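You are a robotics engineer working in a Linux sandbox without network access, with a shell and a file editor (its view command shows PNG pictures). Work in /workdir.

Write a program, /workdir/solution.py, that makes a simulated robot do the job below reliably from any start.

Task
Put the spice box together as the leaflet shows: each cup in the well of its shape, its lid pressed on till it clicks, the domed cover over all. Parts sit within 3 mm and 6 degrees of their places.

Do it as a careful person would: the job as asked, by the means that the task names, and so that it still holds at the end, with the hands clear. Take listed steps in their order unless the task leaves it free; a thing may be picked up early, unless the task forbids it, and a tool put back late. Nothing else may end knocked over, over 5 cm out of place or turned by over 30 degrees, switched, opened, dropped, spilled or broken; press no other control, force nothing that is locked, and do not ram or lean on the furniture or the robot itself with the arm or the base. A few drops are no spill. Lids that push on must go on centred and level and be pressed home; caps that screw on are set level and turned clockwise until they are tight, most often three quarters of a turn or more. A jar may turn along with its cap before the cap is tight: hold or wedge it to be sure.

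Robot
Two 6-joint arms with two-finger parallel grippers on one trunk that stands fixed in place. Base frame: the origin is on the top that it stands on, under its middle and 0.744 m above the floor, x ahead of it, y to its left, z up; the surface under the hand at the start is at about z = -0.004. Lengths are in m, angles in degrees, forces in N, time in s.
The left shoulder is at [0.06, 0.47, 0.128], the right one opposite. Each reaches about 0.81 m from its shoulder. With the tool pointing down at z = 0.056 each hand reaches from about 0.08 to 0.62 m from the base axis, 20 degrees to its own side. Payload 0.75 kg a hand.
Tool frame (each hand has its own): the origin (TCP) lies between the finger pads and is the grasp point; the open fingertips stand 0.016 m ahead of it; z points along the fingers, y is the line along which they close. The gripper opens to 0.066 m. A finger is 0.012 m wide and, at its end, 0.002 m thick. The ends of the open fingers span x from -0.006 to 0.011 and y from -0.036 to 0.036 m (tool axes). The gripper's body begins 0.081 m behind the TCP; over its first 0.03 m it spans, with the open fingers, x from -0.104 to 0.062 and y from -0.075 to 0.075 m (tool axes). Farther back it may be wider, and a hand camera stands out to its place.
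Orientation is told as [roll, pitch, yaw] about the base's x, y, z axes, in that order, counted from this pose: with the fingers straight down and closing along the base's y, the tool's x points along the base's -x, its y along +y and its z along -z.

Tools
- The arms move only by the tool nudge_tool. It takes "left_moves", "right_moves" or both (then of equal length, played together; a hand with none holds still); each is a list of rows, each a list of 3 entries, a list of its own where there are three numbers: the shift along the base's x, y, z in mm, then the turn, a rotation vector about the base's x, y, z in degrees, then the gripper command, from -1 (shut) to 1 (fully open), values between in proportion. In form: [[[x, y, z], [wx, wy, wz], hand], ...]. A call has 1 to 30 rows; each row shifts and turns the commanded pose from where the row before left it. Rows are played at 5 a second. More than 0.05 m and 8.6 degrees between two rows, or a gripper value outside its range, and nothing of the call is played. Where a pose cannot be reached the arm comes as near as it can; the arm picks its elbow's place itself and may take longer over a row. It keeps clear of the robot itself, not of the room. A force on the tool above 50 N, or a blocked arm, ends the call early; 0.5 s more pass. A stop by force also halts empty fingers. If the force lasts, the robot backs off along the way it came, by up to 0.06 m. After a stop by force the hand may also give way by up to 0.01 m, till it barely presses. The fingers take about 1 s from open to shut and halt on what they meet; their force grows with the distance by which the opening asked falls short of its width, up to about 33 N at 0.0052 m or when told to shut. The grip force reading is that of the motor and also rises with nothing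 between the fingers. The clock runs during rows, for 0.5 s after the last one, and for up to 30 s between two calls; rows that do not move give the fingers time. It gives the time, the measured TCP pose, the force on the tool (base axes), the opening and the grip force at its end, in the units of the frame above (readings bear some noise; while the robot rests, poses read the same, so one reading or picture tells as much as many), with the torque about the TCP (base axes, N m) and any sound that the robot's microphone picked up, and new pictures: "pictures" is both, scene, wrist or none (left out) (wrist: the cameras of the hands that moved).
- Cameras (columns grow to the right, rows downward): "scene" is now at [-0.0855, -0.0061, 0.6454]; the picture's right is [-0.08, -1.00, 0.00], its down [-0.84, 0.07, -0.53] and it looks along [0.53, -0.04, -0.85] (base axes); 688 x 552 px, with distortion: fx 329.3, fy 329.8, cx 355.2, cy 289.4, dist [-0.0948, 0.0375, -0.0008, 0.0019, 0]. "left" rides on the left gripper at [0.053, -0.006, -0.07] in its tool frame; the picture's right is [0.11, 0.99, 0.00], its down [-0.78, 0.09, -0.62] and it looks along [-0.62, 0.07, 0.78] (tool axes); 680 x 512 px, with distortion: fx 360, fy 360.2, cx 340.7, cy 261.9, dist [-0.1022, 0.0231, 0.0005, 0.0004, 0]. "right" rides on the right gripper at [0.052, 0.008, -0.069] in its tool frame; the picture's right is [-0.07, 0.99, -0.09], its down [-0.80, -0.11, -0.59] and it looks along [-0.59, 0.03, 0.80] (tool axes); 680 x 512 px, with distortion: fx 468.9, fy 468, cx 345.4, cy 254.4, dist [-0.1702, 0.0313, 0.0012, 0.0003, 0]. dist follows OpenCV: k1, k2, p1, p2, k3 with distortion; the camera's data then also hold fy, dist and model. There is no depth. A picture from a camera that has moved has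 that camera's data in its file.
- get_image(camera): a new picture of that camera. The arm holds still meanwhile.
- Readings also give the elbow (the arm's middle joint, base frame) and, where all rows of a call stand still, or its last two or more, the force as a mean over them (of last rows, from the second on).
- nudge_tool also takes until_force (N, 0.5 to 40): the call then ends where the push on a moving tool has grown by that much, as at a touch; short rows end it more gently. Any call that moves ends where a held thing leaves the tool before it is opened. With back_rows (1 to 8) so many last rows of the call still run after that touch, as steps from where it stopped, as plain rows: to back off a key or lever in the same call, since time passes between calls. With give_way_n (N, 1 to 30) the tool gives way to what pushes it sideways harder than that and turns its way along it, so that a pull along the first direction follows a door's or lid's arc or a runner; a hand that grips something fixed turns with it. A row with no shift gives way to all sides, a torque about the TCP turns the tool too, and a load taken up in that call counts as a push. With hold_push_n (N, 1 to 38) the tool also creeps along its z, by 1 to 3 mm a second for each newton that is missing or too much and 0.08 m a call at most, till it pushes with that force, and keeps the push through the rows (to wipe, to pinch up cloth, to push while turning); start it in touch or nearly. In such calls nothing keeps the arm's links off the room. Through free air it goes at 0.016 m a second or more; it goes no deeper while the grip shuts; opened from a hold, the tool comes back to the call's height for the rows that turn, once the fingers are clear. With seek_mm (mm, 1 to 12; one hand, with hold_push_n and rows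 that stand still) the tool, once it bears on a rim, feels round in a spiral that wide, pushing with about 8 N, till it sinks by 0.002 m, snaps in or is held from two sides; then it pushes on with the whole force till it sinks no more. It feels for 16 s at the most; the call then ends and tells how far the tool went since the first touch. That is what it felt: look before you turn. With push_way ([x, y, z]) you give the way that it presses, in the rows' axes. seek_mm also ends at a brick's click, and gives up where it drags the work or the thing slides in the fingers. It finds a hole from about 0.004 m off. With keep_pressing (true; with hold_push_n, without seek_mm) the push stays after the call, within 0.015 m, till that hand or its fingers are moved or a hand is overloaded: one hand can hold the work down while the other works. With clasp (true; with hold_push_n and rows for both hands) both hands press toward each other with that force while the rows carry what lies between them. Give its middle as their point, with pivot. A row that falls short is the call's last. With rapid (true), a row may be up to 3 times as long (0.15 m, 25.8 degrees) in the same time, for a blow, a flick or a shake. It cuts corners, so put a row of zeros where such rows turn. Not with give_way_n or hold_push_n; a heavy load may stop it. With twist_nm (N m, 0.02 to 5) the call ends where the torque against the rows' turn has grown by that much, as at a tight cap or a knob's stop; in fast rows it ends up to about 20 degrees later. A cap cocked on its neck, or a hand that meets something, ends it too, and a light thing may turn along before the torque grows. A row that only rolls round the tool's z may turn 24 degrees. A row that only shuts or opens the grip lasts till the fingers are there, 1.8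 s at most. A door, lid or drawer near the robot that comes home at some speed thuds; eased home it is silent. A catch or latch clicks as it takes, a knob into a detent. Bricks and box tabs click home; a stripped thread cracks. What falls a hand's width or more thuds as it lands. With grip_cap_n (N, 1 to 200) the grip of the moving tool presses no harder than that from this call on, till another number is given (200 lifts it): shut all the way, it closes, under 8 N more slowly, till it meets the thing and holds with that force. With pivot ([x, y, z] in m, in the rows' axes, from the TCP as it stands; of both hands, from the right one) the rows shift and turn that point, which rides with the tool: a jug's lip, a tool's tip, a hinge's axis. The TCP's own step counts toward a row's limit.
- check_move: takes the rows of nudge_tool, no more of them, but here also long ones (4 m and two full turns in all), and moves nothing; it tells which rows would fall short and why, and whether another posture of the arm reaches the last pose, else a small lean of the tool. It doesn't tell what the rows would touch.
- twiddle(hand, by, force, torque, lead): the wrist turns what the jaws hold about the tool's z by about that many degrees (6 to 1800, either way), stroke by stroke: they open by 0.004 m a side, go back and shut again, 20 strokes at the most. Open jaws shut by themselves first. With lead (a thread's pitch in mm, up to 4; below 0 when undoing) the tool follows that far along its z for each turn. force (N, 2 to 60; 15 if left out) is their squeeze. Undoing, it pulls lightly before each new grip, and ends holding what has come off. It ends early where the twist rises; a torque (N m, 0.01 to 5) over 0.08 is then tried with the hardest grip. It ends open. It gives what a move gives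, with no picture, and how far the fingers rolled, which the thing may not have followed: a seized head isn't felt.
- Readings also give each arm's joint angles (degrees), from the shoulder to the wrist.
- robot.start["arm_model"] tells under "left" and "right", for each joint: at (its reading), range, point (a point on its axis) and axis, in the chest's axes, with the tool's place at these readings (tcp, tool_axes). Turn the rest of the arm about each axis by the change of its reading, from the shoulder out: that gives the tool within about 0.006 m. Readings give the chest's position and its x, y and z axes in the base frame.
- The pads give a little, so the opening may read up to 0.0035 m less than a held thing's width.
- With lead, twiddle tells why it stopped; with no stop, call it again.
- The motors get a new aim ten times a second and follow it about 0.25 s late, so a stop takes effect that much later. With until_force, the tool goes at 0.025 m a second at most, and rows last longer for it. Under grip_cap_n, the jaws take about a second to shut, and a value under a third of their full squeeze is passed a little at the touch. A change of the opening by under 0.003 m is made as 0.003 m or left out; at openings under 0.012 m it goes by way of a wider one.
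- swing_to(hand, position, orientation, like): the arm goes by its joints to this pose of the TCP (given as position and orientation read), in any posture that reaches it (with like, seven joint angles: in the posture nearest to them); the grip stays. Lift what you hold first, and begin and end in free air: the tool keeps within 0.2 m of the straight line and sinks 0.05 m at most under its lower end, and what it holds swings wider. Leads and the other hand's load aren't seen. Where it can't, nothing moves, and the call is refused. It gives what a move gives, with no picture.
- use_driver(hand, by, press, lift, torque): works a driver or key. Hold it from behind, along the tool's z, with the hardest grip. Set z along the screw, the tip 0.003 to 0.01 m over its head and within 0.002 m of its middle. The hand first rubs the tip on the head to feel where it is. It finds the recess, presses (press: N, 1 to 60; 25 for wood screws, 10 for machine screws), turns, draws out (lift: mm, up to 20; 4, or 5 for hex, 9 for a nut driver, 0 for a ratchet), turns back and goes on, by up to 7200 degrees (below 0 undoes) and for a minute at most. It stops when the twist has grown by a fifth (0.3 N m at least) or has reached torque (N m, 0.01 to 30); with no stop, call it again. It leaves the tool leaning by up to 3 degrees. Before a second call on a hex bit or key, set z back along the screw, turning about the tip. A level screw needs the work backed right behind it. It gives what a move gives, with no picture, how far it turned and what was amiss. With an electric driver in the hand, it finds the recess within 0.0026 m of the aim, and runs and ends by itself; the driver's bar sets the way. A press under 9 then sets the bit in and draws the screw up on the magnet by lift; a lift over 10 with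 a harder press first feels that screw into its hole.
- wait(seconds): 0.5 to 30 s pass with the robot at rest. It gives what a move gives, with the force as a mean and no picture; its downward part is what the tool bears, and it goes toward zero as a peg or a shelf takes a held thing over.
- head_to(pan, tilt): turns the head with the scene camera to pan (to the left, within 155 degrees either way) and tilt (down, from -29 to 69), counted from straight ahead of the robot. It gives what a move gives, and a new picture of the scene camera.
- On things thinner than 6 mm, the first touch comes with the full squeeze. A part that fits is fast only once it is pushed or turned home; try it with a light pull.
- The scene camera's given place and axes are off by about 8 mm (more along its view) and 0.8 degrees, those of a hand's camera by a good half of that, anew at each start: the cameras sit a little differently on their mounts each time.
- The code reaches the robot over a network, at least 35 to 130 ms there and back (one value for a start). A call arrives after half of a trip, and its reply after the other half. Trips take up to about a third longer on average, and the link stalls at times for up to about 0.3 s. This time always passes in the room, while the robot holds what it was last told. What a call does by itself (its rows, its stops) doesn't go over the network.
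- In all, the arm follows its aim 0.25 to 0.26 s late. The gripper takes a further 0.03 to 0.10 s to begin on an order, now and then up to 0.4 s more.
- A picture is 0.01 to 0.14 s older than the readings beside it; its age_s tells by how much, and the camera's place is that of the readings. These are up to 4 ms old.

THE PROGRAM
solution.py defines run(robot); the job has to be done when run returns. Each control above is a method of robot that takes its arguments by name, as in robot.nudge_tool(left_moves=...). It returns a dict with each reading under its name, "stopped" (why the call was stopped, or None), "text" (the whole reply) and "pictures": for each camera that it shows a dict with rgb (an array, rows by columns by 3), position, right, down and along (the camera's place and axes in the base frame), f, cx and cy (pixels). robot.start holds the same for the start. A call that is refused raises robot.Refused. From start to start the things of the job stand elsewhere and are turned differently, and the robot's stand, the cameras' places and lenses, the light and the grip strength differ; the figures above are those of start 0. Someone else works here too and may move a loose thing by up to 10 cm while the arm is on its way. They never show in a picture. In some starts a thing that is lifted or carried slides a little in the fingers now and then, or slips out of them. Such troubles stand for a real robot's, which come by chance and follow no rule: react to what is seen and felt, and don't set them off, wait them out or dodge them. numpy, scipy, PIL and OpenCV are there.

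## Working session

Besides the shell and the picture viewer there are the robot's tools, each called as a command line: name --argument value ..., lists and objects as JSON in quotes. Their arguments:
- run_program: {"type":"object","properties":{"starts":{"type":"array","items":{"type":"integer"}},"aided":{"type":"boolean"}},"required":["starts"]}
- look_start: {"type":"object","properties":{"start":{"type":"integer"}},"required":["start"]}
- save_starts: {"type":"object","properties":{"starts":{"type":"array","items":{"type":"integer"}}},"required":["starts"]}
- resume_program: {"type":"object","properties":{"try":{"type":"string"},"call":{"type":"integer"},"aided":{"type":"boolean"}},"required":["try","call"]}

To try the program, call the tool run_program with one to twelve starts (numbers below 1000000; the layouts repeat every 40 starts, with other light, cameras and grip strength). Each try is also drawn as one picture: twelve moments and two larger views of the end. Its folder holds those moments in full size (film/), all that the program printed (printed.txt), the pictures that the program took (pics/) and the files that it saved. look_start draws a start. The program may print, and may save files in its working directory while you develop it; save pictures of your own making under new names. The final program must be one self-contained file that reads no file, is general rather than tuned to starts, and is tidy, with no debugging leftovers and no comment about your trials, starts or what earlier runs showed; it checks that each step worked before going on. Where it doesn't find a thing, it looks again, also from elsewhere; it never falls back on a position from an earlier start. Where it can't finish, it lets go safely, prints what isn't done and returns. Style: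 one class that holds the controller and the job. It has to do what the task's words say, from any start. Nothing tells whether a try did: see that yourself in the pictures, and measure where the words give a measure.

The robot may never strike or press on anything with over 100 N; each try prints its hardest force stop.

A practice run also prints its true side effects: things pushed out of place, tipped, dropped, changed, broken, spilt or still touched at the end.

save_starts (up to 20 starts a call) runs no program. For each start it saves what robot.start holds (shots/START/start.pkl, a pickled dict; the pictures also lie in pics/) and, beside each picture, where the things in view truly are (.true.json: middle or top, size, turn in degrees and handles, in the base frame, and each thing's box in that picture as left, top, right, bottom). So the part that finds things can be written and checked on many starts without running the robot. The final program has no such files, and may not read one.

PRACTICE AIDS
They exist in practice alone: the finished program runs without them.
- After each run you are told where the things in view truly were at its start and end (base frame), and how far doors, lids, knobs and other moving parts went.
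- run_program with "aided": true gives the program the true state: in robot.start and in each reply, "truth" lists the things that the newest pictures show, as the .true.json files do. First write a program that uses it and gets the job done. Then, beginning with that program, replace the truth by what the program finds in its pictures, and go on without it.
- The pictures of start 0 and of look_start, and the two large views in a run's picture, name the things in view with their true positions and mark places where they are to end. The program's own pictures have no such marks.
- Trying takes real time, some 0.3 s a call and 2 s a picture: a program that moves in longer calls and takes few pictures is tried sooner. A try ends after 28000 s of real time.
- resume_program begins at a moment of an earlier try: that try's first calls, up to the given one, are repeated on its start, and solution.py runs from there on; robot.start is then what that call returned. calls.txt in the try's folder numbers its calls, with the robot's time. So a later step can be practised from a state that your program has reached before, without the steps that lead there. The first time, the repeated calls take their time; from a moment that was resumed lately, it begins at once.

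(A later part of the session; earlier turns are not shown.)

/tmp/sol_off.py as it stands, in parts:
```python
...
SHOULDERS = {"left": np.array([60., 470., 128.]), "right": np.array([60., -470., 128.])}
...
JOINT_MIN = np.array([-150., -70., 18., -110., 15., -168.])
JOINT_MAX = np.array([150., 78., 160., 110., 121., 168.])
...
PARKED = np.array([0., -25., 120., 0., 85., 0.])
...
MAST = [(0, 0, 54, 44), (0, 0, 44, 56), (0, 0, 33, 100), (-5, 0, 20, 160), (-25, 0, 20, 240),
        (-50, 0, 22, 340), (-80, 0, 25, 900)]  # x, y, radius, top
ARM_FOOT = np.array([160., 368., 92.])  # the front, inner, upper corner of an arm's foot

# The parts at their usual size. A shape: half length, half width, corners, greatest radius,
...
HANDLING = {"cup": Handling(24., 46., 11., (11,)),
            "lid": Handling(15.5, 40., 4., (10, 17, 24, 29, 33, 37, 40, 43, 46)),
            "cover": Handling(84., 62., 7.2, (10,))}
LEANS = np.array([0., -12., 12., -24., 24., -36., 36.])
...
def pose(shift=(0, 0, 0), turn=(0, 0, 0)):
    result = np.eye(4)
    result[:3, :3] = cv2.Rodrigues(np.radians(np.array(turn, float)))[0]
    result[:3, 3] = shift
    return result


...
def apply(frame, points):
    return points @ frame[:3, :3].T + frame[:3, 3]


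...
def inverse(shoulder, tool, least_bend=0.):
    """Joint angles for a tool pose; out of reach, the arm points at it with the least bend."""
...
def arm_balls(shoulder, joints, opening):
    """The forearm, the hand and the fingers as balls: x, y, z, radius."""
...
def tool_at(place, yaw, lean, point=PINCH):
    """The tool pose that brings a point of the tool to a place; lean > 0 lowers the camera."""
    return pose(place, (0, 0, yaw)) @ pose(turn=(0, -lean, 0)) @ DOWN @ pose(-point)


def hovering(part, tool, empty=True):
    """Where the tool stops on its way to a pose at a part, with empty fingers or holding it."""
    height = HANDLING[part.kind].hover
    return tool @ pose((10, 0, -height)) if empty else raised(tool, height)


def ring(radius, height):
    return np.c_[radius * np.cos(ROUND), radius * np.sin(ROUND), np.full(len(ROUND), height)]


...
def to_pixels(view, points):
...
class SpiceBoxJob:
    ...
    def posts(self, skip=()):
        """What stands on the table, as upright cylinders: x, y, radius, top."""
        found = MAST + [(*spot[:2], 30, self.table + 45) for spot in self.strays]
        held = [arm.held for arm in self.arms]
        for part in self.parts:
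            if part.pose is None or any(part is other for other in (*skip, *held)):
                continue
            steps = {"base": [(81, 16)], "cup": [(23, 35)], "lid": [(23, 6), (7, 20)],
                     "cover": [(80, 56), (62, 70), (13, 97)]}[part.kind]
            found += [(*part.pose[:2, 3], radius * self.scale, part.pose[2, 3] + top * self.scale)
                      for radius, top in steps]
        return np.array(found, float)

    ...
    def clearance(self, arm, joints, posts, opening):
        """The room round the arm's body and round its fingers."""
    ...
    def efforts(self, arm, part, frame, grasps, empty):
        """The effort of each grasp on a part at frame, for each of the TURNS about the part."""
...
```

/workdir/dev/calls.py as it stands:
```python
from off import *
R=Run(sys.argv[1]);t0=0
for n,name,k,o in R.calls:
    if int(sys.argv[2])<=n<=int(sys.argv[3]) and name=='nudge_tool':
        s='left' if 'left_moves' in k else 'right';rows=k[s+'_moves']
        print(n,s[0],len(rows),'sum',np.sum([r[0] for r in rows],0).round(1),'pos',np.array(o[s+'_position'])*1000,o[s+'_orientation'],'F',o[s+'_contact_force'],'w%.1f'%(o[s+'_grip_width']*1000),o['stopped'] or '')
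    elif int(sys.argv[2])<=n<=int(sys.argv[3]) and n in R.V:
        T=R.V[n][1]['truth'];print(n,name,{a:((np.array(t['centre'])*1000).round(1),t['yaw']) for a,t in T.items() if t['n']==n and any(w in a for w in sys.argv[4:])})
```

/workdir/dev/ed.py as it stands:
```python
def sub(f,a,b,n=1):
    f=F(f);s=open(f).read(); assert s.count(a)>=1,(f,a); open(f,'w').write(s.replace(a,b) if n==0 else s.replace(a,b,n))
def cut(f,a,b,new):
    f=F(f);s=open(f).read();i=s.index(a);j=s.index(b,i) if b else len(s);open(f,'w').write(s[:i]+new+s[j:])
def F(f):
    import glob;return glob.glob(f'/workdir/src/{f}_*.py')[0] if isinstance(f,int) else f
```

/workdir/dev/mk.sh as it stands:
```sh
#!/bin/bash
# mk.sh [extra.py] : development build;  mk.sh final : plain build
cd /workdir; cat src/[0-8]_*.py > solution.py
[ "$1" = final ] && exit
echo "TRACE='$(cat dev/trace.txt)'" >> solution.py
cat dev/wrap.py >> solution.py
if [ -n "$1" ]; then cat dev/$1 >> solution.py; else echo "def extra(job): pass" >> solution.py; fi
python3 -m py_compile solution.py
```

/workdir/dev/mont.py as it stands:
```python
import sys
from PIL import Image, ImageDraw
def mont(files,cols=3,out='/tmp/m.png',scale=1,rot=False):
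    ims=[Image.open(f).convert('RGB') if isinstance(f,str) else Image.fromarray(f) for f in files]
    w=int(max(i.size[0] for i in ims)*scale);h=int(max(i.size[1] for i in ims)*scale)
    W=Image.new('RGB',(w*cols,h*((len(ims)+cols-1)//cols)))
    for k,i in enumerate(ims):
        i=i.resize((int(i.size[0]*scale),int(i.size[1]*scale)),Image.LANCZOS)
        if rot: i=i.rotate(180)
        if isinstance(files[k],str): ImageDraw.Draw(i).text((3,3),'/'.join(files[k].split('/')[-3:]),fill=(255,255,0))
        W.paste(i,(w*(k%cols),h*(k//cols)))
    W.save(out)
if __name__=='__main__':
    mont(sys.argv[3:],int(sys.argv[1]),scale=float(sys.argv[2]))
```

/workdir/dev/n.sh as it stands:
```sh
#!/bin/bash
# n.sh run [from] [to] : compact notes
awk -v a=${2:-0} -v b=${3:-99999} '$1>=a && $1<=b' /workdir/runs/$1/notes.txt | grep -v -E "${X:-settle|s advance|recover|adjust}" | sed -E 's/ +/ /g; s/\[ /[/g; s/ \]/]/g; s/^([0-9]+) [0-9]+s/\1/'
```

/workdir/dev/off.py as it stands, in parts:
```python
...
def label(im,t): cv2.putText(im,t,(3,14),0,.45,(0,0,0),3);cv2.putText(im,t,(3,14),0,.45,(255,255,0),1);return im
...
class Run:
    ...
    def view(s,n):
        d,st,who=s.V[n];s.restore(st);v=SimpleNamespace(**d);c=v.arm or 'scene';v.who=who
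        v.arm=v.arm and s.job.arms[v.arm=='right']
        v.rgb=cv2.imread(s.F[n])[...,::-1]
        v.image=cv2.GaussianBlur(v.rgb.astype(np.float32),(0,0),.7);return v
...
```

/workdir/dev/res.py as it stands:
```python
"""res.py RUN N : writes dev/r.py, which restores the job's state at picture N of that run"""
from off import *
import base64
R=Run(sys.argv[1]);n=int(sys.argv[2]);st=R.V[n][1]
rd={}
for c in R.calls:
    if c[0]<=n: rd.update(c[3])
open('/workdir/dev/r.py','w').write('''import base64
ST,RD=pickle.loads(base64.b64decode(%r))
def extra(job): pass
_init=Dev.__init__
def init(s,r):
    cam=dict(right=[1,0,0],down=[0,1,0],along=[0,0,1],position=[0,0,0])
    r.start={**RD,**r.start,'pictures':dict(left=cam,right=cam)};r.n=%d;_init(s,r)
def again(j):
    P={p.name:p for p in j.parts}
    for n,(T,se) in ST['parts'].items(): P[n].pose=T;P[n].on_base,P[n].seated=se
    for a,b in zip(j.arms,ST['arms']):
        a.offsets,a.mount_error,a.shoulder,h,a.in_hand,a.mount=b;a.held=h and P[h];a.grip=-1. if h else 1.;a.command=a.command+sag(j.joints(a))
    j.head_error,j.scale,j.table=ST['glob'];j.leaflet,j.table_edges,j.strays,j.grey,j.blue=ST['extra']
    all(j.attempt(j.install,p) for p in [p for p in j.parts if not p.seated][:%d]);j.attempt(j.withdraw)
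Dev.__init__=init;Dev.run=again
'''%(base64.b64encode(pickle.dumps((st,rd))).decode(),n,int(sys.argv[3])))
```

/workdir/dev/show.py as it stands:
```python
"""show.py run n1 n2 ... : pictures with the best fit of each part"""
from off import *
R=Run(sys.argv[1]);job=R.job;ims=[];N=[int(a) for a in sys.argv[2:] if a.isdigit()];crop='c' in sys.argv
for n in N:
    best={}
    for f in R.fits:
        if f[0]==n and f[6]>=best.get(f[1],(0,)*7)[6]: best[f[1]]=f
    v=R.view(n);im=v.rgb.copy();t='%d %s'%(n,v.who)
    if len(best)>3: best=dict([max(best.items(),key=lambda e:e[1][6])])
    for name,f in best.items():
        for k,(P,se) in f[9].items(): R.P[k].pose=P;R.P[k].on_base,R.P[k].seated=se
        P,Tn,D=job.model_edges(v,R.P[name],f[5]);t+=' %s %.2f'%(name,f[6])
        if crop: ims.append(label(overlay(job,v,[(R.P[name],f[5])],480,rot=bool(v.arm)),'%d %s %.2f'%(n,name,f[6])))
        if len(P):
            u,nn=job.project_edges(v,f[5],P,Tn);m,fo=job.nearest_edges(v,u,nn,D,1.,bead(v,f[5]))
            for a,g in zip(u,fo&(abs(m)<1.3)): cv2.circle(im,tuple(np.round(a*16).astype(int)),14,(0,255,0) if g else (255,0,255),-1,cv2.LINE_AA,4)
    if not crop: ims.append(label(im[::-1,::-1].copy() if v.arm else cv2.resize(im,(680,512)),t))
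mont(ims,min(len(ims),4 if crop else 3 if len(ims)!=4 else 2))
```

View /workdir/runs/026_start25/film.png

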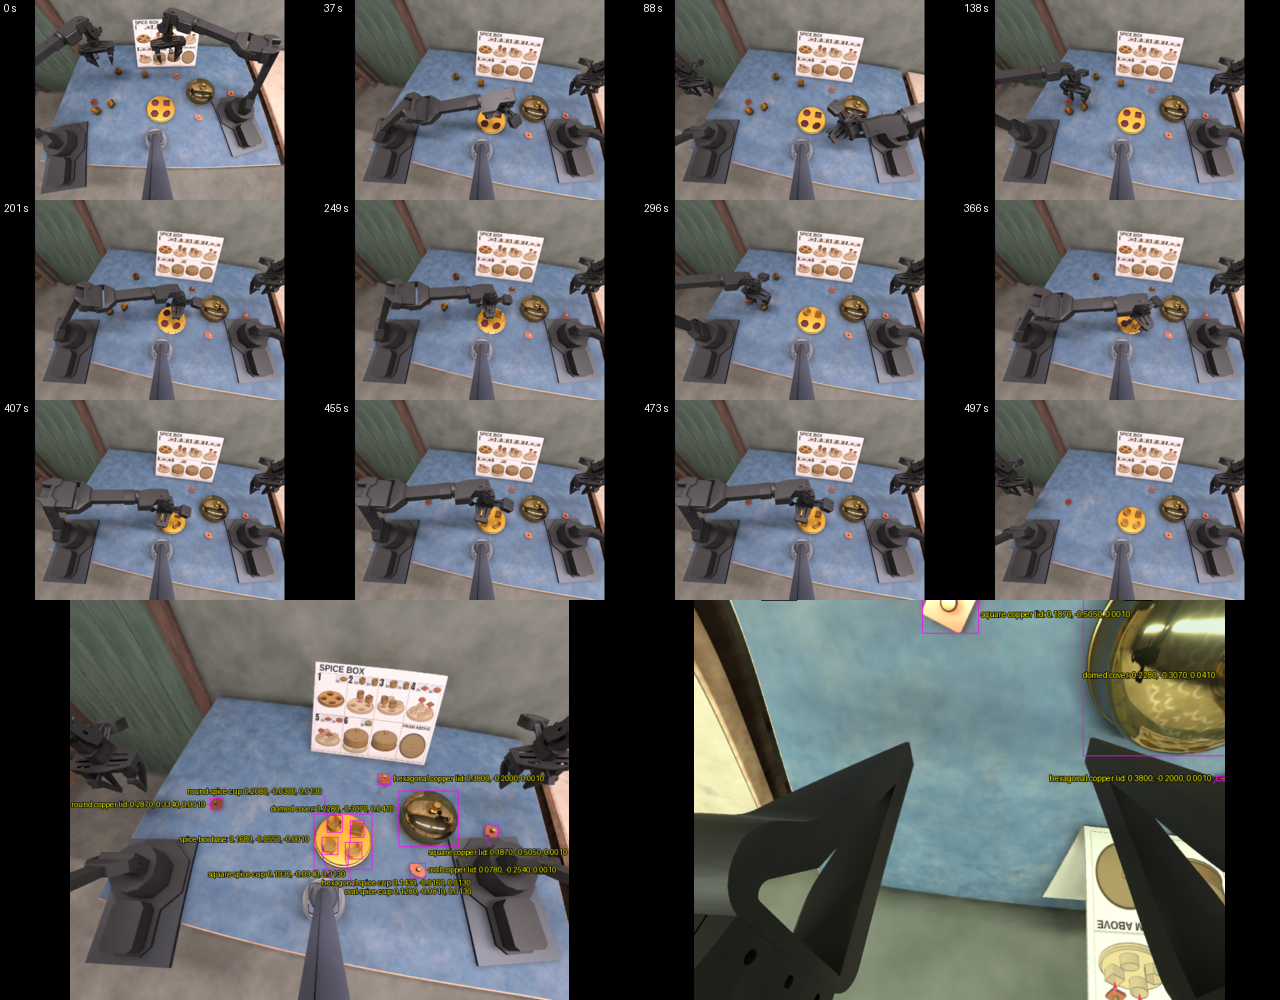

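```bash
cd /workdir/dev; cat > /tmp/a.py <<'E'
import sys;sys.path.insert(0,'/workdir/dev')
from off import *
R=Run('026_start25');j=R.job
v=R.view(337);p=j.lids['square'];arm=j.arms[1]
print(p.pose[:3,3],arm.shoulder,arm.offsets,j.table)
posts=j.posts(skip=[p])
for lean in LEANS:
  for yaw in range(0,360,30):
    tool=tool_at(p.pose[:3,3]+(0,0,15.5),yaw,lean)
    out=[]
    for t in (tool,hovering(p,tool)):
        J=inverse(arm.shoulder,t);lim=np.minimum(J-JOINT_MIN,JOINT_MAX-J)
        forearm,hand,fingers=arm_balls(arm.shoulder,J,27.)
        out.append((lim.min(),lim.argmin(),*j.clearance(arm,J,posts,27.)))
    out=np.array(out)
    if out[:,0].min()>0: print(lean,yaw,out.ravel().round(0),J.round(0))
print([(n,R.V[n][0]['arm'],R.V[n][2],R.V[n][0]['pose'][:3,3].round()) for n in R.V if R.V[n][0]['arm']=='right' and R.V[n][0]['pose'][1,3]<-380])
E
python3 /tmp/a.py
```

```text
[ 180.52 -503.7    -9.44] [  60.45 -472.74  128.53] [-1.23 -0.27  0.08  4.1   2.   -3.97] -9.737144765478423
0.0 0 [  9.   2. -23.   5.  13.   2.  -3.  -3.] [-15. -28. 147.   0.  62. -15.]
0.0 30 [  9.   2. -23. -11.  13.   2.  -7. -10.] [-16. -28. 147.   0.  61. -46.]
0.0 60 [  9.   2. -23. -24.  14.   2.   3. -14.] [-17. -27. 146.   0.  61. -77.]
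0.0 90 [  9.   2. -15. -29.  14.   2.   3. -13.] [ -17.  -26.  146.    0.   60. -107.]
0.0 120 [  8.   2. -33. -26.  15.   2. -25. -10.] [ -16.  -25.  145.    0.   60. -136.]
0.0 150 [  4.   5. -37. -15.   3.   5. -28.  -4.] [ -15.  -25.  145.    0.   60. -165.]
0.0 180 [  3.   5. -37.   1.   2.   5. -28.  12.] [-14. -25. 145.   0.  60. 166.]
0.0 210 [  8.   2. -32. -15.  15.   2. -24.  -4.] [-13. -25. 145.   0.  60. 137.]
0.0 240 [  9.   2.   3. -26.  14.   2.   2. -10.] [-12. -26. 146.   0.  60. 108.]
0.0 270 [  9.   2. -15. -29.  14.   2.   4. -13.] [-12. -27. 146.   0.  61.  78.]
0.0 300 [  9.   2. -23. -24.  13.   2.  -7. -14.] [-12. -28. 147.   0.  61.  48.]
0.0 330 [  9.   2. -23. -11.  13.   2.  -3. -10.] [-14. -28. 147.   0.  62.  16.]
-12.0 0 [ 16.   2. -12.  14.  20.   2.  24.  12.] [-11. -14. 140.  -2.  66.  -9.]
-12.0 30 [ 15.   2. -12.  -2.  19.   2.  21.  -1.] [ -3. -16. 141.  -7.  65. -29.]
-12.0 60 [ 12.   2. -12. -18.  16.   2.   5. -10.] [  3. -21. 144. -11.  64. -51.]
-12.0 90 [  8.   2. -18. -29.  13.   2.   7. -13.] [  7. -27. 147. -14.  62. -76.]
-12.0 120 [  4.   2. -33. -31.  10.   2. -33. -12.] [   5.  -34.  150.  -13.   60. -109.]
-12.0 150 [  2.   2. -57. -25.   8.   2. -56. -10.] [  -6.  -40.  152.   -6.   57. -153.]
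-12.0 180 [  1.   2. -59. -11.   8.   2. -58.  -6.] [-23. -40. 152.   5.  57. 155.]
-12.0 210 [  4.   2. -35. -25.  10.   2. -35. -10.] [-34. -35. 150.  12.  60. 110.]
-12.0 240 [  8.   2. -18. -31.  13.   2.   7. -12.] [-36. -27. 147.  14.  62.  77.]
-12.0 270 [ 11.   2. -18. -29.  16.   2.   4. -13.] [-33. -21. 144.  11.  64.  52.]
-12.0 300 [ 15.   2. -12. -18.  19.   2.  20. -10.] [-26. -16. 141.   7.  65.  30.]
-12.0 330 [ 16.   2. -12.  -2.  20.   2.  23.  -1.] [-19. -14. 140.   3.  66.  10.]
12.0 0 [  3.   2. -38.  -7.   6.   2. -25. -14.] [-26. -44. 154.   6.  60. -29.]
12.0 30 [  5.   2. -38. -21.   9.   2. -23. -21.] [-40. -36. 151.  13.  61. -76.]
12.0 60 [  8.   2. -38. -29.  13.   2.  -1. -21.] [ -42.  -26.  147.   13.   62. -108.]
12.0 90 [ 11.   2. -15. -29.  17.   2.  -7. -14.] [ -36.  -19.  143.   11.   63. -132.]
12.0 120 [ 14.   2. -17. -20.  16.   5.  -4. -10.] [ -29.  -14.  140.    7.   64. -152.]
12.0 210 [ 14.   2. -17.  -5.  15.   5.  -4.  11.] [ -1. -14. 140.  -7.  64. 153.]
12.0 240 [ 11.   2.  -8. -20.  17.   2.  -7. -10.] [  7. -18. 143. -11.  63. 133.]
12.0 270 [  8.   2. -15. -29.  13.   2.   0. -14.] [ 12. -26. 147. -13.  62. 109.]
12.0 300 [  5.   2. -38. -29.   9.   2. -21. -21.] [ 12. -35. 151. -13.  61.  78.]
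12.0 330 [  3.   2. -38. -21.   6.   2. -27. -21.] [ -2. -44. 154.  -7.  60.  31.]
-24.0 0 [23.  2. -5. 13. 27.  2. 36. 20.] [ -8.  -1. 133.  -3.  72.  -6.]
-24.0 30 [20.  2. -5.  6. 25.  2. 28. 12.] [  5.  -4. 135. -11.  71. -20.]
-24.0 60 [ 15.   2. -15. -13.  20.   2.  17.  -9.] [ 17. -10. 140. -17.  69. -34.]
-24.0 90 [  8.   2. -29. -29.  13.   2.  -3. -15.] [ 28. -20. 147. -23.  67. -50.]
-24.0 120 [  1.   2. -43. -37.   7.   2. -21. -19.] [ 36. -35. 153. -26.  66. -72.]
-24.0 210 [  1.   2. -43. -34.   6.   2. -23. -18.] [-65. -35. 154.  26.  66.  74.]
-24.0 240 [  8.   2. -43. -37.  13.   2.  -4. -19.] [-58. -20. 147.  23.  67.  51.]
-24.0 270 [ 15.   2. -43. -29.  19.   2.  -3. -15.] [-47. -10. 141.  17.  69.  34.]
-24.0 300 [ 20.   2. -15. -13.  24.   2.  17.  -9.] [-34.  -4. 136.  11.  71.  20.]
-24.0 330 [23.  2. -5.  6. 27.  2. 36. 12.] [-21.  -1. 133.   4.  72.   7.]
24.0 30 [  1.   2. -56. -31.   6.   2. -24. -32.] [ -72.  -34.  154.   26.   67. -114.]
24.0 60 [  8.   2. -56. -35.  13.   2. -23. -28.] [ -62.  -18.  147.   22.   66. -134.]
24.0 90 [ 14.   2. -24. -29.  20.   5. -15. -21.] [ -49.   -8.  140.   17.   67. -148.]
24.0 120 [  7.   5. -10. -15.   7.   5.  17.  -2.] [ -35.   -1.  134.   10.   70. -161.]
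24.0 210 [ 7.  5.  4.  4.  7.  5. 27. 26.] [  6.  -1. 134. -10.  70. 161.]
24.0 240 [ 14.   2. -10. -15.  19.   5.   2.  -2.] [ 19.  -7. 139. -17.  67. 149.]
24.0 270 [  8.   2. -24. -29.  14.   2. -15. -21.] [ 32. -17. 146. -22.  66. 134.]
24.0 300 [  1.   2. -56. -35.   6.   2. -24. -28.] [ 43. -33. 154. -26.  67. 114.]
-36.0 0 [29.  2.  6. 12. 34.  2. 46. 28.] [ -7.  11. 126.  -4.  79.  -5.]
-36.0 30 [26.  2. -8.  5. 31.  2. 11. 19.] [  9.   8. 129. -12.  77. -14.]
-36.0 60 [ 19.   2. -28.  -8.  24.   2.  -3.  -0.] [ 26.   2. 136. -20.  74. -23.]
-36.0 90 [ 10.   2. -42. -29.  15.   2. -13. -23.] [ 43.  -7. 145. -27.  71. -32.]
-36.0 120 [  0.   2. -63. -41.   5.   2. -35. -26.] [ 62. -23. 155. -32.  72. -42.]
-36.0 240 [ 10.   2. -71. -41.  15.   2. -33. -26.] [-72.  -8. 145.  27.  71.  32.]
-36.0 270 [ 19.   2. -57. -29.  24.   2. -33. -23.] [-55.   2. 136.  20.  74.  23.]
-36.0 300 [ 26.   2. -10.  -8.  30.   2.  12.  -0.] [-39.   8. 130.  13.  77.  15.]
-36.0 330 [29.  2.  1.  5. 34.  2. 41. 19.] [-23.  11. 126.   4.  79.   5.]
36.0 60 [ 10.   2. -64. -40.  15.   2. -49. -33.] [ -75.   -5.  145.   27.   69. -151.]
36.0 90 [ 10.   5. -43. -29.  10.   5. -17. -29.] [ -57.    5.  135.   20.   72. -158.]
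36.0 120 [  1.   5. -14. -10.   2.   5.  11.   6.] [ -40.   11.  128.   12.   76. -166.]
36.0 210 [ 1.  5.  1.  5.  1.  5. 14. 33.] [ 10.  11. 128. -12.  76. 167.]
36.0 240 [  9.   5. -14. -10.  10.   5.  -6.   6.] [ 27.   5. 135. -20.  72. 158.]
36.0 270 [ 10.   2. -43. -29.  16.   2. -17. -29.] [ 45.  -4. 144. -26.  69. 151.]
36.0 300 [  0.   2. -64. -40.   5.   2. -49. -33.] [ 66. -19. 155. -30.  71. 143.]
[(74, 'right', 'look_at', array([ 181., -497.,  225.]))]
```

```bash
cd /workdir/dev; cat > f1.py <<'E'
from off import *
import os
c=[]
for run in ['026_start25','026_start29','026_start20','026_start21','026_start27','026_start24','025_start82','025_start89','026_start23']:
    R=Run(run)
    for n,(d,st,who) in R.V.items():
        if not d['arm'] or n<66: continue
        v=SimpleNamespace(**d)
        for s in (1,-1):
            P=np.array([[160,s*470,0],[130,s*470,80],[60,s*400,80],[160,s*368,0],[60,s*470,128],[160,s*570,0]],float)
            u=to_pixels(v,P);z=apply(inv(v.pose),P)[:,2]
            k=((u>0)&(u<[680,512])).all(1)&(z>30)
            if k.sum()>=2:c.append((k.sum(),run,n,s,d['arm'],v.pose[:3,3].round()))
c.sort(key=lambda a:-a[0])
for a in c[:25]:print(a)
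E
python3 f1.py
```

```text
(np.int64(6), '026_start29', 231, -1, 'right', array([ 106., -520.,  266.]))
(np.int64(6), '026_start29', 260, 1, 'left', array([106., 517., 268.]))
(np.int64(6), '026_start29', 362, -1, 'right', array([ 106., -520.,  266.]))
(np.int64(6), '026_start29', 394, 1, 'left', array([107., 521., 267.]))
(np.int64(6), '026_start29', 496, -1, 'right', array([ 105., -518.,  265.]))
(np.int64(6), '026_start29', 522, 1, 'left', array([107., 519., 266.]))
(np.int64(6), '026_start29', 624, -1, 'right', array([ 104., -518.,  266.]))
(np.int64(6), '026_start29', 650, 1, 'left', array([105., 517., 265.]))
(np.int64(6), '026_start29', 752, -1, 'right', array([ 104., -517.,  265.]))
(np.int64(6), '026_start29', 778, 1, 'left', array([106., 519., 266.]))
(np.int64(6), '026_start29', 877, -1, 'right', array([ 107., -520.,  265.]))
(np.int64(6), '026_start29', 903, 1, 'left', array([105., 519., 266.]))
(np.int64(6), '026_start29', 1010, -1, 'right', array([ 105., -519.,  265.]))
(np.int64(6), '026_start29', 1036, 1, 'left', array([105., 520., 267.]))
(np.int64(6), '026_start20', 394, 1, 'right', array([206.,  78., 132.]))
(np.int64(6), '026_start27', 73, 1, 'left', array([350.,  34., 125.]))
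(np.int64(6), '026_start27', 89, 1, 'right', array([203., -68., 164.]))
(np.int64(6), '026_start27', 448, -1, 'left', array([235., 249., 140.]))
(np.int64(6), '026_start27', 466, -1, 'left', array([232., 259., 136.]))
(np.int64(6), '026_start27', 565, 1, 'right', array([209.,  61., 165.]))
(np.int64(6), '026_start27', 581, 1, 'right', array([205.,  63., 189.]))
(np.int64(6), '026_start24', 192, 1, 'right', array([284.,  10., 104.]))
(np.int64(6), '026_start24', 194, 1, 'right', array([285.,  28.,  90.]))
(np.int64(6), '026_start24', 200, 1, 'right', array([286.,  40.,  66.]))
(np.int64(6), '026_start24', 445, 1, 'right', array([177.,  63.,  88.]))
```

```bash
cd /workdir/dev; cat > f2.py <<'E'
from off import *
def box(s,x0,x1,h,z):
    return np.array([[x0,s*470-h,z],[x1,s*470-h,z],[x1,s*470+h,z],[x0,s*470+h,z],[x0,s*470-h,z]],float)
def draw(im,v,P,col):
    P=np.vstack([np.linspace(a,b,12) for a,b in zip(P,P[1:])]);ok=apply(inv(v.pose),P)[:,2]>30
    for u in to_pixels(v,P)[ok]:
        if abs(u).max()<2000: cv2.circle(im,tuple(u.astype(int)),1,col,-1)
ims=[]
for run,n,s in [('026_start29',231,-1),('026_start29',260,1),('026_start20',394,1),('026_start27',448,-1),('026_start24',445,1),('026_start27',73,1)]:
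    R=Run(run);v=R.view(n);im=(255*(v.rgb/255.)**.6).astype(np.uint8).copy();t=R.job.table
    draw(im,v,box(s,-140,160,102,t),(255,255,0));draw(im,v,box(s,-140,160,102,92),(255,0,0))
    ims.append(label(im,run+' '+str(n)))
cv2.imwrite('/tmp/m.png',np.vstack([np.hstack(ims[k:k+2]) for k in (0,2,4)])[...,::-1])
E
python3 f2.py
```

```text
(no output)
```

View /tmp/m.png

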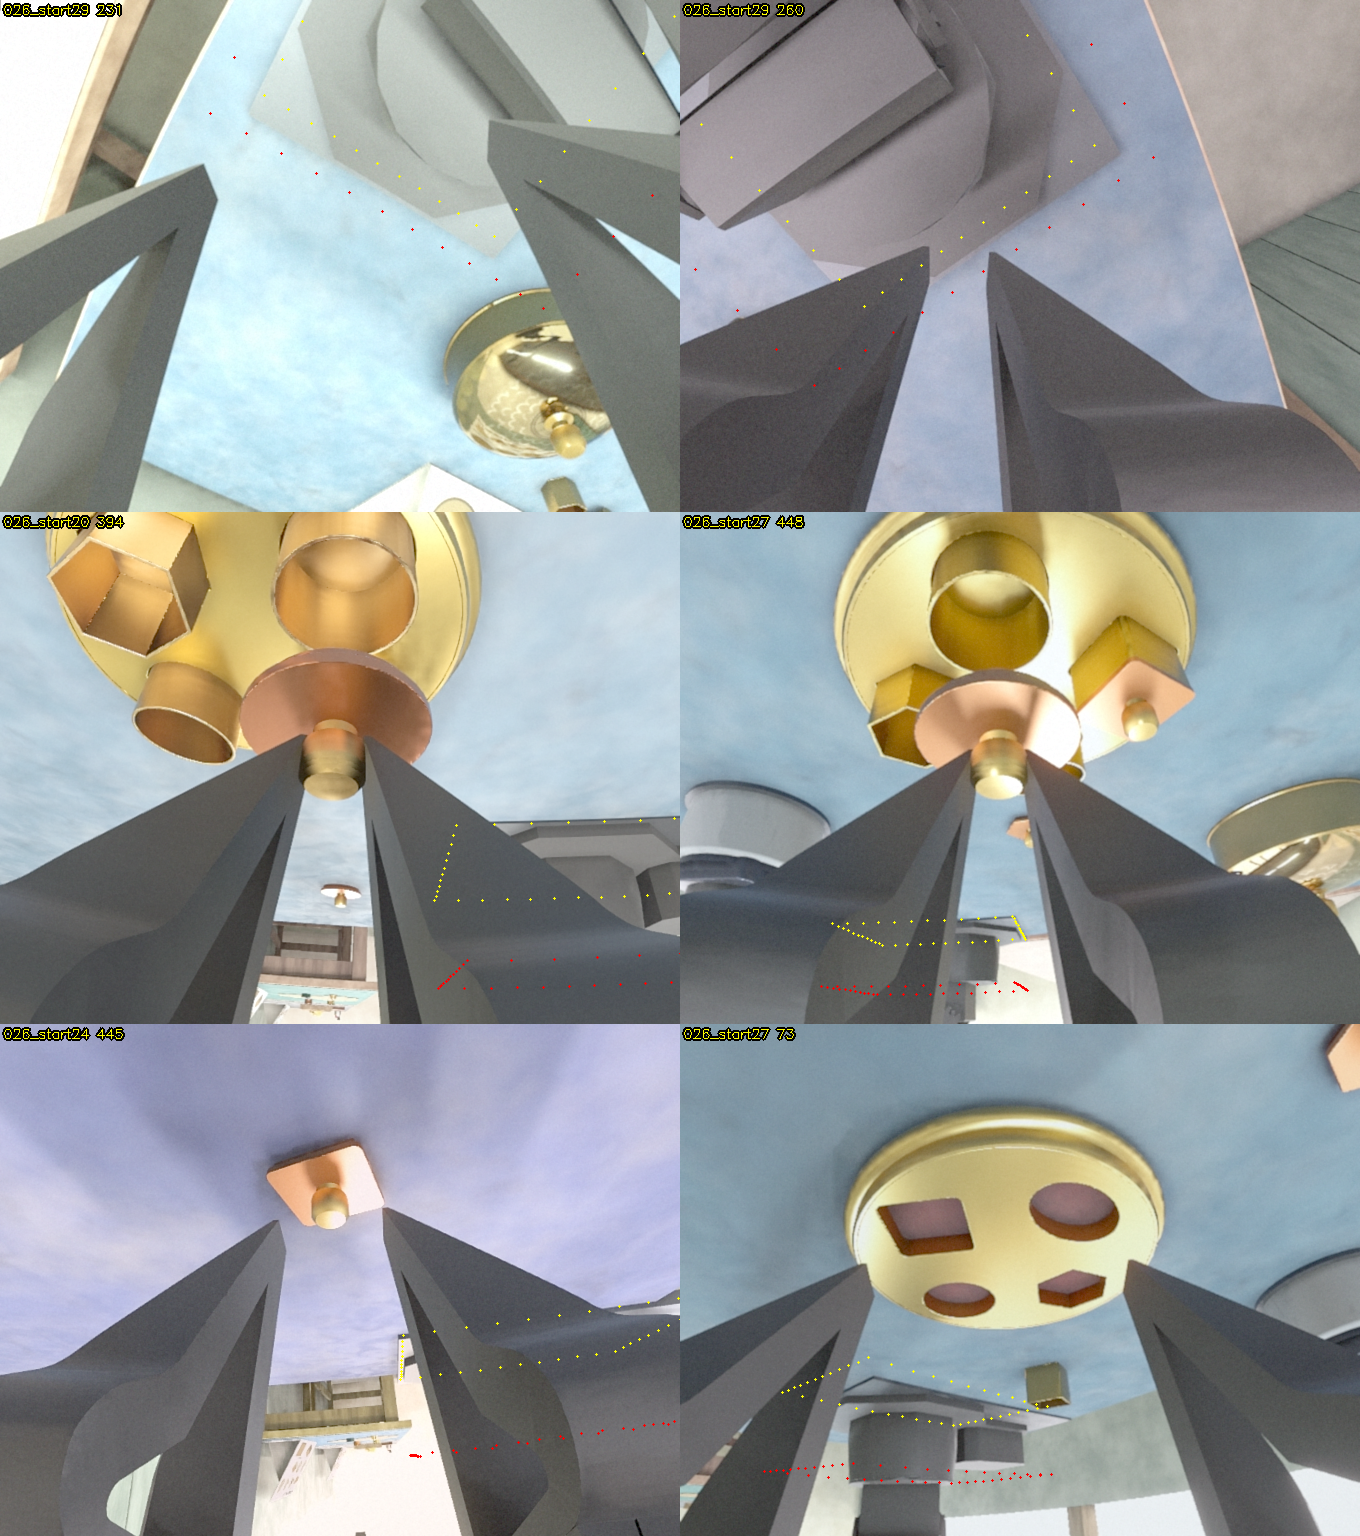

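```bash
cd /workdir/dev; python3 - <<'E'
s=open('f2.py').read()
s=s.replace("draw(im,v,box(s,-140,160,102,t),(255,255,0));draw(im,v,box(s,-140,160,102,92),(255,0,0))",
"draw(im,v,box(s,-140,162,102,21),(255,255,0));[draw(im,v,ring(74,z)[::2]+(60,s*470,0),(255,0,0)) for z in (21,80)];[draw(im,v,ring(55,70)[::3]+(x,s*470,0),(0,255,0)) for x in (-40,-100)]")
s=s.replace("('026_start27',448,-1),('026_start24',445,1),","").replace("for k in (0,2,4)","for k in (0,2)").replace("a,b,12","a,b,2+int(norm(a-b)/8)")
open('f2.py','w').write(s)
E
python3 f2.py
```

```text
(no output)
```

View /tmp/m.png

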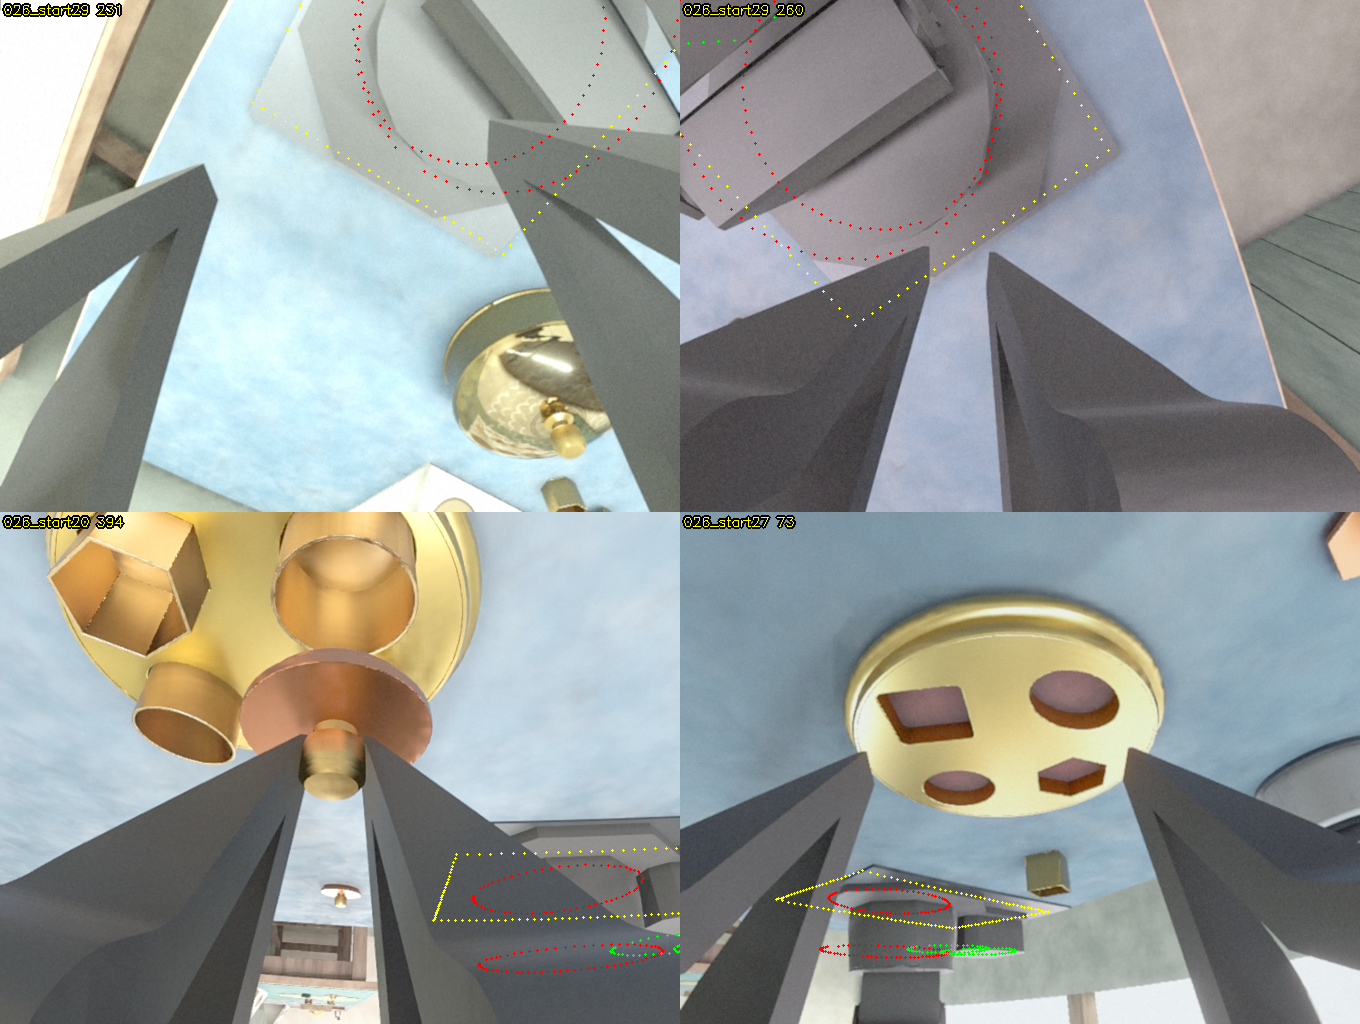

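```bash
cd /workdir/dev; cat > /tmp/e.py <<'E'
import sys;sys.path.insert(0,'/workdir/dev')
from ed import *
sub(1,"""ARM_FOOT = np.array([160., 368., 92.])  # the front, inner, upper corner of an arm's foot
""","""HOUSINGS = [(x, y, radius, top) for y in (470, -470)
            for x, radius, top in ((60, 66, 105), (-40, 55, 75), (-100, 55, 75))]
ARM_FOOT = np.array([162., 368., 23.])  # the front, inner, upper corner of an arm's foot plate
""")
sub(4,"found = MAST + [","found = MAST + HOUSINGS + [")
E
python3 /tmp/e.py; cat > f3.py <<'E'
from off import *
from multiprocessing import Pool
R=Run('026_start25');j=R.job;R.view(337)
for p in j.parts:p.pose=None
j.leaflet=None;j.table_edges=[];j.table=-4.
for a in j.arms:a.shoulder=SHOULDERS[a.side];a.command=PARKED
def f(a):
    kind,x,y=a;p={'lid':j.lids['square'],'cup':j.cups['round'],'cover':j.cover}[kind]
    r=80 if kind=='cover' else 20
    if (x<162+r and y>368-r) or math.hypot(x,y)<54+r: return '  '
    grasps=[tool_at((0,0,HANDLING[kind].grip+abs(l)/36),0,l) for l in LEANS]
    e=min((j.efforts(arm,p,pose((x,y,-4)),grasps,True)+(LEANS[:,None]/12)**2).min() for arm in j.arms)
    return 'XX' if e==math.inf else '%2d'%min(e,99)
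if __name__=='__main__':
  for kind in sys.argv[1:]:
    xs=list(range(-60,260,15))+[300,400,500,550,600];ys=list(range(0,600,20))
    with Pool(8) as P: r=P.map(f,[(kind,x+2,y+6) for x in xs for y in ys])
    print(kind,'   ',' '.join('%2d'%(y//10) for y in ys))
    for i,x in enumerate(xs): print('%7d'%(x+2),' '.join(r[i*len(ys):(i+1)*len(ys)]))
E
nproc; python3 f3.py lid
```

```text
2
lid      0  2  4  6  8 10 12 14 16 18 20 22 24 26 28 30 32 34 36 38 40 42 44 46 48 50 52 54 56 58
    -58       XX 13  8  5  3  1  1  1  1  1  1  1  1  2  2  4                                    
    -43          13  8  5  3  1  1  1  1  1  1  1  1  2  2  5                                    
    -28              9  6  3  1  1  1  1  1  1  1  1  2  2  6                                    
    -13             10  6  3  1  1  1  1  1  1  1  1  2  2  5                                    
      2             10  6  3  1  1  1  1  1  1  1  1  2  3  6                                    
     17              9  5  2  1  1  1  1  1  1  1  1  2  4  6                                    
     32              8  5  2  1  1  1  1  1  1  1  1  2  4  7                                    
     47          10  6  3  2  1  1  1  1  1  1  1  1  1  4  8                                    
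     62       10  8  5  3  1  1  1  0  0  0  0  0  1  1  4  7                                    
     77 10 10  8  5  4  2  1  1  0  0  0  0  0  0  1  1  4  7                                    
     92  7  6  5  4  2  1  0  0  0  0  0  0  0  0  0  1  4  6                                    
    107  4  4  3  2  1  0  0  0  0  0  0  0  0  0  0  1  3  5                                    
    122  2  2  1  1  0  0  0  0  0  0  0  0  0  0  0  0  2  4                                    
    137  1  1  0  0  0  0  0  0  0  0  0  0  0  0  0  0  1  4                                    
    152  0  0  0  0  0  0  0  0  0  0  0  0  0  0  0  0  1  2                                    
    167  0  0  0  0  0  0  0  0  0  0  0  0  0  0  0  0  0  1                                    
    182  0  0  0  0  0  0  0  0  0  0  0  0  0  0  0  0  0  0  1  3  4  5  7  7  7  6  5  4  2  1
    197  0  0  0  0  0  0  0  0  0  0  0  0  0  0  0  0  0  0  0  1  2  4  4  4  4  4  3  1  1  0
    212  0  0  0  0  0  0  0  0  0  0  0  0  0  0  0  0  0  0  0  0  1  1  2  2  2  1  1  0  0  0
    227  0  0  0  0  0  0  0  0  0  0  0  0  0  0  0  0  0  0  0  0  0  0  1  1  1  0  0  0  0  0
    242  0  0  0  0  0  0  0  0  0  0  0  0  0  0  0  0  0  0  0  0  0  0  0  0  0  0  0  0  0  0
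    257  0  0  0  0  0  0  0  0  0  0  0  0  0  0  0  0  0  0  0  0  0  0  0  0  0  0  0  0  0  0
    302  0  0  0  0  0  0  0  0  0  0  0  0  0  0  0  0  0  0  0  0  0  0  0  0  0  0  0  0  0  0
    402  1  0  0  0  0  0  0  0  0  0  0  0  0  0  0  0  0  0  0  0  0  0  0  0  0  0  0  0  0  0
    502  4  3  1  1  1  0  0  0  0  0  0  0  0  0  0  0  0  0  0  0  0  0  0  0  0  0  0  0  0  0
    552  9  5  4  4  3  1  1  1  1  0  0  0  0  0  0  0  0  0  0  0  0  0  0  0  0  0  0  0  0  0
    602 14 10 10  9  5  4  4  4  2  1  1  1  1  1  0  0  0  0  0  0  0  0  0  0  0  0  0  0  0  0
```

```bash
cd /workdir/dev; python3 res.py 026_start25 337 1; ./mk.sh r.py
```

```text
(no output)
```

resume_program --try "026_start25" --call 337

```text
start 25: the program ran to its end; ended at 501 s after 41 calls; force stops 0; side effects: none; picture: runs/027_start25/film.png
truly, at the start (base frame, m): spice box base middle [0.168, -0.055, -0.001], turned -102.0 degrees; round spice cup middle [0.218, 0.306, 0.009], turned -98.0 degrees; square spice cup middle [0.418, 0.003, 0.009], turned 100.0 degrees; hexagonal spice cup middle [0.479, 0.174, 0.009], turned -107.0 degrees; oval spice cup middle [0.246, 0.22, 0.009], turned 158.0 degrees; domed cover middle [0.228, -0.307, 0.041], turned -94.0 degrees; round copper lid middle [0.287, 0.334, 0.001], turned -170.0 degrees; square copper lid middle [0.187, -0.505, 0.001], turned 150.0 degrees; hexagonal copper lid middle [0.38, -0.2, 0.001], turned -85.0 degrees; oval copper lid middle [0.078, -0.254, 0.001], turned 50.0 degrees; leaflet middle [0.559, -0.167, 0.116], turned -99.0 degrees
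truly, at the end (base frame, m): spice box base middle [0.168, -0.055, -0.001], turned -102.0 degrees; round spice cup middle [0.208, -0.03, 0.013], turned 129.0 degrees; square spice cup middle [0.193, -0.095, 0.013], turned 77.0 degrees; hexagonal spice cup middle [0.143, -0.016, 0.013], turned 138.0 degrees; oval spice cup middle [0.128, -0.081, 0.013], turned 123.0 degrees; domed cover middle [0.228, -0.307, 0.041], turned -94.0 degrees; round copper lid middle [0.287, 0.334, 0.001], turned -170.0 degrees; square copper lid middle [0.193, -0.095, 0.037], turned 166.0 degrees; hexagonal copper lid middle [0.38, -0.2, 0.001], turned -85.0 degrees; oval copper lid middle [0.078, -0.254, 0.001], turned 50.0 degrees
```

```bash
cd /workdir/dev; X='adjust' ./n.sh 027_start25 | cut -c1-170 | head -20; python3 calls.py 027_start25 338 362 | cut -c1-160;  python3 calls.py 026_start29 175 183 | cut -c1-160; python3 show.py 026_start29 177 183 186 189
```

```text
337 advance square lid
344 PLAN square lid right e8.0 lean-24 final [180.5 -503.7] [186.7 -92.1] 11.1s
348 track square lid q0.95/143 [0.6 0.5 0.3] [-0. -0. 0.] z0.6
350 settle 2 [-0.2 -0.5 1.3] [-0.2 -0.3 0.2]
351 track square lid q0.95/136 [-0. -0.3 0.1] [-0. -0. 0.1] z0.7
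355 settle 4 [1.3 0.2 0.2] [-0. 0.1 0.3]
357 held 3 q0.95/89 [3. 0.3 0.7] [-0.3 -0.9 1.5] pinch [2.3 0.4 8.8] w12.1
361 held 66 q0.60/55 [0.4 0.3 -0.7] [0.6 -0.8 0.4] pinch [1.9 0.6 9.4] w12.1
361 track base q0.85/337 [0.7 -0.5 -0.] [-0. 0. -0.] z0.9
361 sits square cup q0.00/0 [0. 0. 0.] [0. 0. 0.]
363 settle 2 [-0.6 -0.1 -0.] [-0. 0.1 0.1]
364 held 66 q0.61/58 [0.1 0.3 -0.1] [0.2 -0.1 0.] pinch [1.7 0.9 9.4] w12.1
364 track base q0.86/289 [-0.2 0.5 0.3] [-0.4 -0. 0.1] z1.2
364 sits square cup q0.00/0 [0. 0. 0.] [0. 0. 0.]
365 settle 1 [-0. -0.9 -1.1] [-0. -0. 0.]
366 settle 1 [0.4 0.4 -1.] [-0.2 0.2 -0.3]
367 press 6.0 0 [-0.2 -0.2 1.5] F [1.5 2. 10.2]
368 press 10 [-0.2 0.7 -1.] F [1.7 1.5 13.2]
369 press 17 [0.2 1. -1.1] F [-1.3 -2.6 22.]
370 TEXT ['heard: snap']
338 get_image {}
339 l 22 sum [ 88.2 486.6  96. ] pos [232.9 474.7 186.9] [0.5, -0.5, 1.6] F [5.9, -1.0, 3.3] w66.0 
345 r 10 sum [ -41.7  -36.1 -135. ] pos [ 194.7 -517.1   48.5] [-5.4, 22.7, -17.4] F [0.3, -0.4, 3.2] w66.0 
346 get_image {}
347 r 3 sum [0. 0. 0.] pos [ 194.6 -517.1   48.2] [-5.4, 22.8, -17.4] F [0.8, -0.4, 3.2] w27.9 
348 get_image {}
349 r 5 sum [  3.8   1.9 -17.6] pos [ 198.7 -515.9   30.2] [-4.8, 22.8, -16.3] F [0.6, -0.1, 3.4] w27.9 
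350 r 2 sum [ 8.2 -1.9  7.1] pos [ 201.7 -516.8   34.7] [-4.8, 21.6, -16.3] F [-0.1, 0.4, -4.4] w27.9 
351 get_image {}
352 r 7 sum [-17.7   3.3 -28.9] pos [ 190.  -514.5   11. ] [-4.4, 22.4, -16.1] F [1.3, 0.2, 9.6] w27.9 
353 r 2 sum [7.3 0.3 1.5] pos [ 190.5 -514.3   10.9] [-4.8, 22.4, -16.3] F [-7.3, -0.3, 9.7] w27.9 
354 r 2 sum [ 3.4 -0.3  3.5] pos [ 193.8 -514.    11.4] [-4.3, 21.3, -16.0] F [0.0, -1.0, -3.0] w27.9 
355 r 2 sum [-4.3  1.  -3.7] pos [ 193.5 -513.3   10.7] [-4.4, 22.1, -15.7] F [-5.1, 0.0, 6.2] w28.2 
356 r 3 sum [0. 0. 0.] pos [ 193.3 -513.2   11. ] [-4.4, 22.2, -15.7] F [-1.7, 0.1, 9.5] w12.1 
357 get_image {}
358 r 5 sum [ 2.7 -1.4 29.5] pos [ 193.8 -513.5   36. ] [-4.6, 22.0, -16.0] F [0.0, 1.2, -5.8] w12.1 
359 r 20 sum [ -2.8 431.1  45.8] pos [195.8 -89.2  79.4] [-2.6, 21.0, -1.5] F [-4.8, -8.7, -0.1] w12.1 
360 get_image {}
361 get_image {}
362 r 5 sum [  2.   -6.3 -22. ] pos [195.9 -91.   59.6] [-3.7, 22.1, -2.1] F [-0.7, -1.3, 1.9] w12.1 
175 l 2 sum [6.6 0.8 4.4] pos [371.8  48.1  32. ] [-4.3, -0.8, -90.9] F [-7.1, 8.0, 1.1] w55.9 
176 l 3 sum [0. 0. 0.] pos [372.1  48.2  32.2] [-4.2, -0.8, -91.0] F [-2.5, 2.6, 2.0] w40.8 
177 get_image {}
178 l 5 sum [-0.5 -1.3 37.7] pos [371.6  50.   54.2] [-4.4, -0.5, -91.2] F [1.5, -1.4, -5.2] w40.8 
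179 l 12 sum [-187.    13.5    5.9] pos [359.7  50.4  98.2] [-4.4, -0.4, -87.4] F [-8.7, 13.3, -2.7] w0.0 stopped in row 5 (left hand): the held thing left the 
180 l 3 sum [0. 0. 0.] pos [363.2  52.2  98.4] [-4.4, -0.3, -87.3] F [-9.8, 12.7, -1.9] w14.0 
181 l 5 sum [ 0.6  1.  49.5] pos [363.1  53.  134.2] [-4.7, 0.1, -87.7] F [1.4, 0.4, -5.9] w14.0 
183 get_image {}
```

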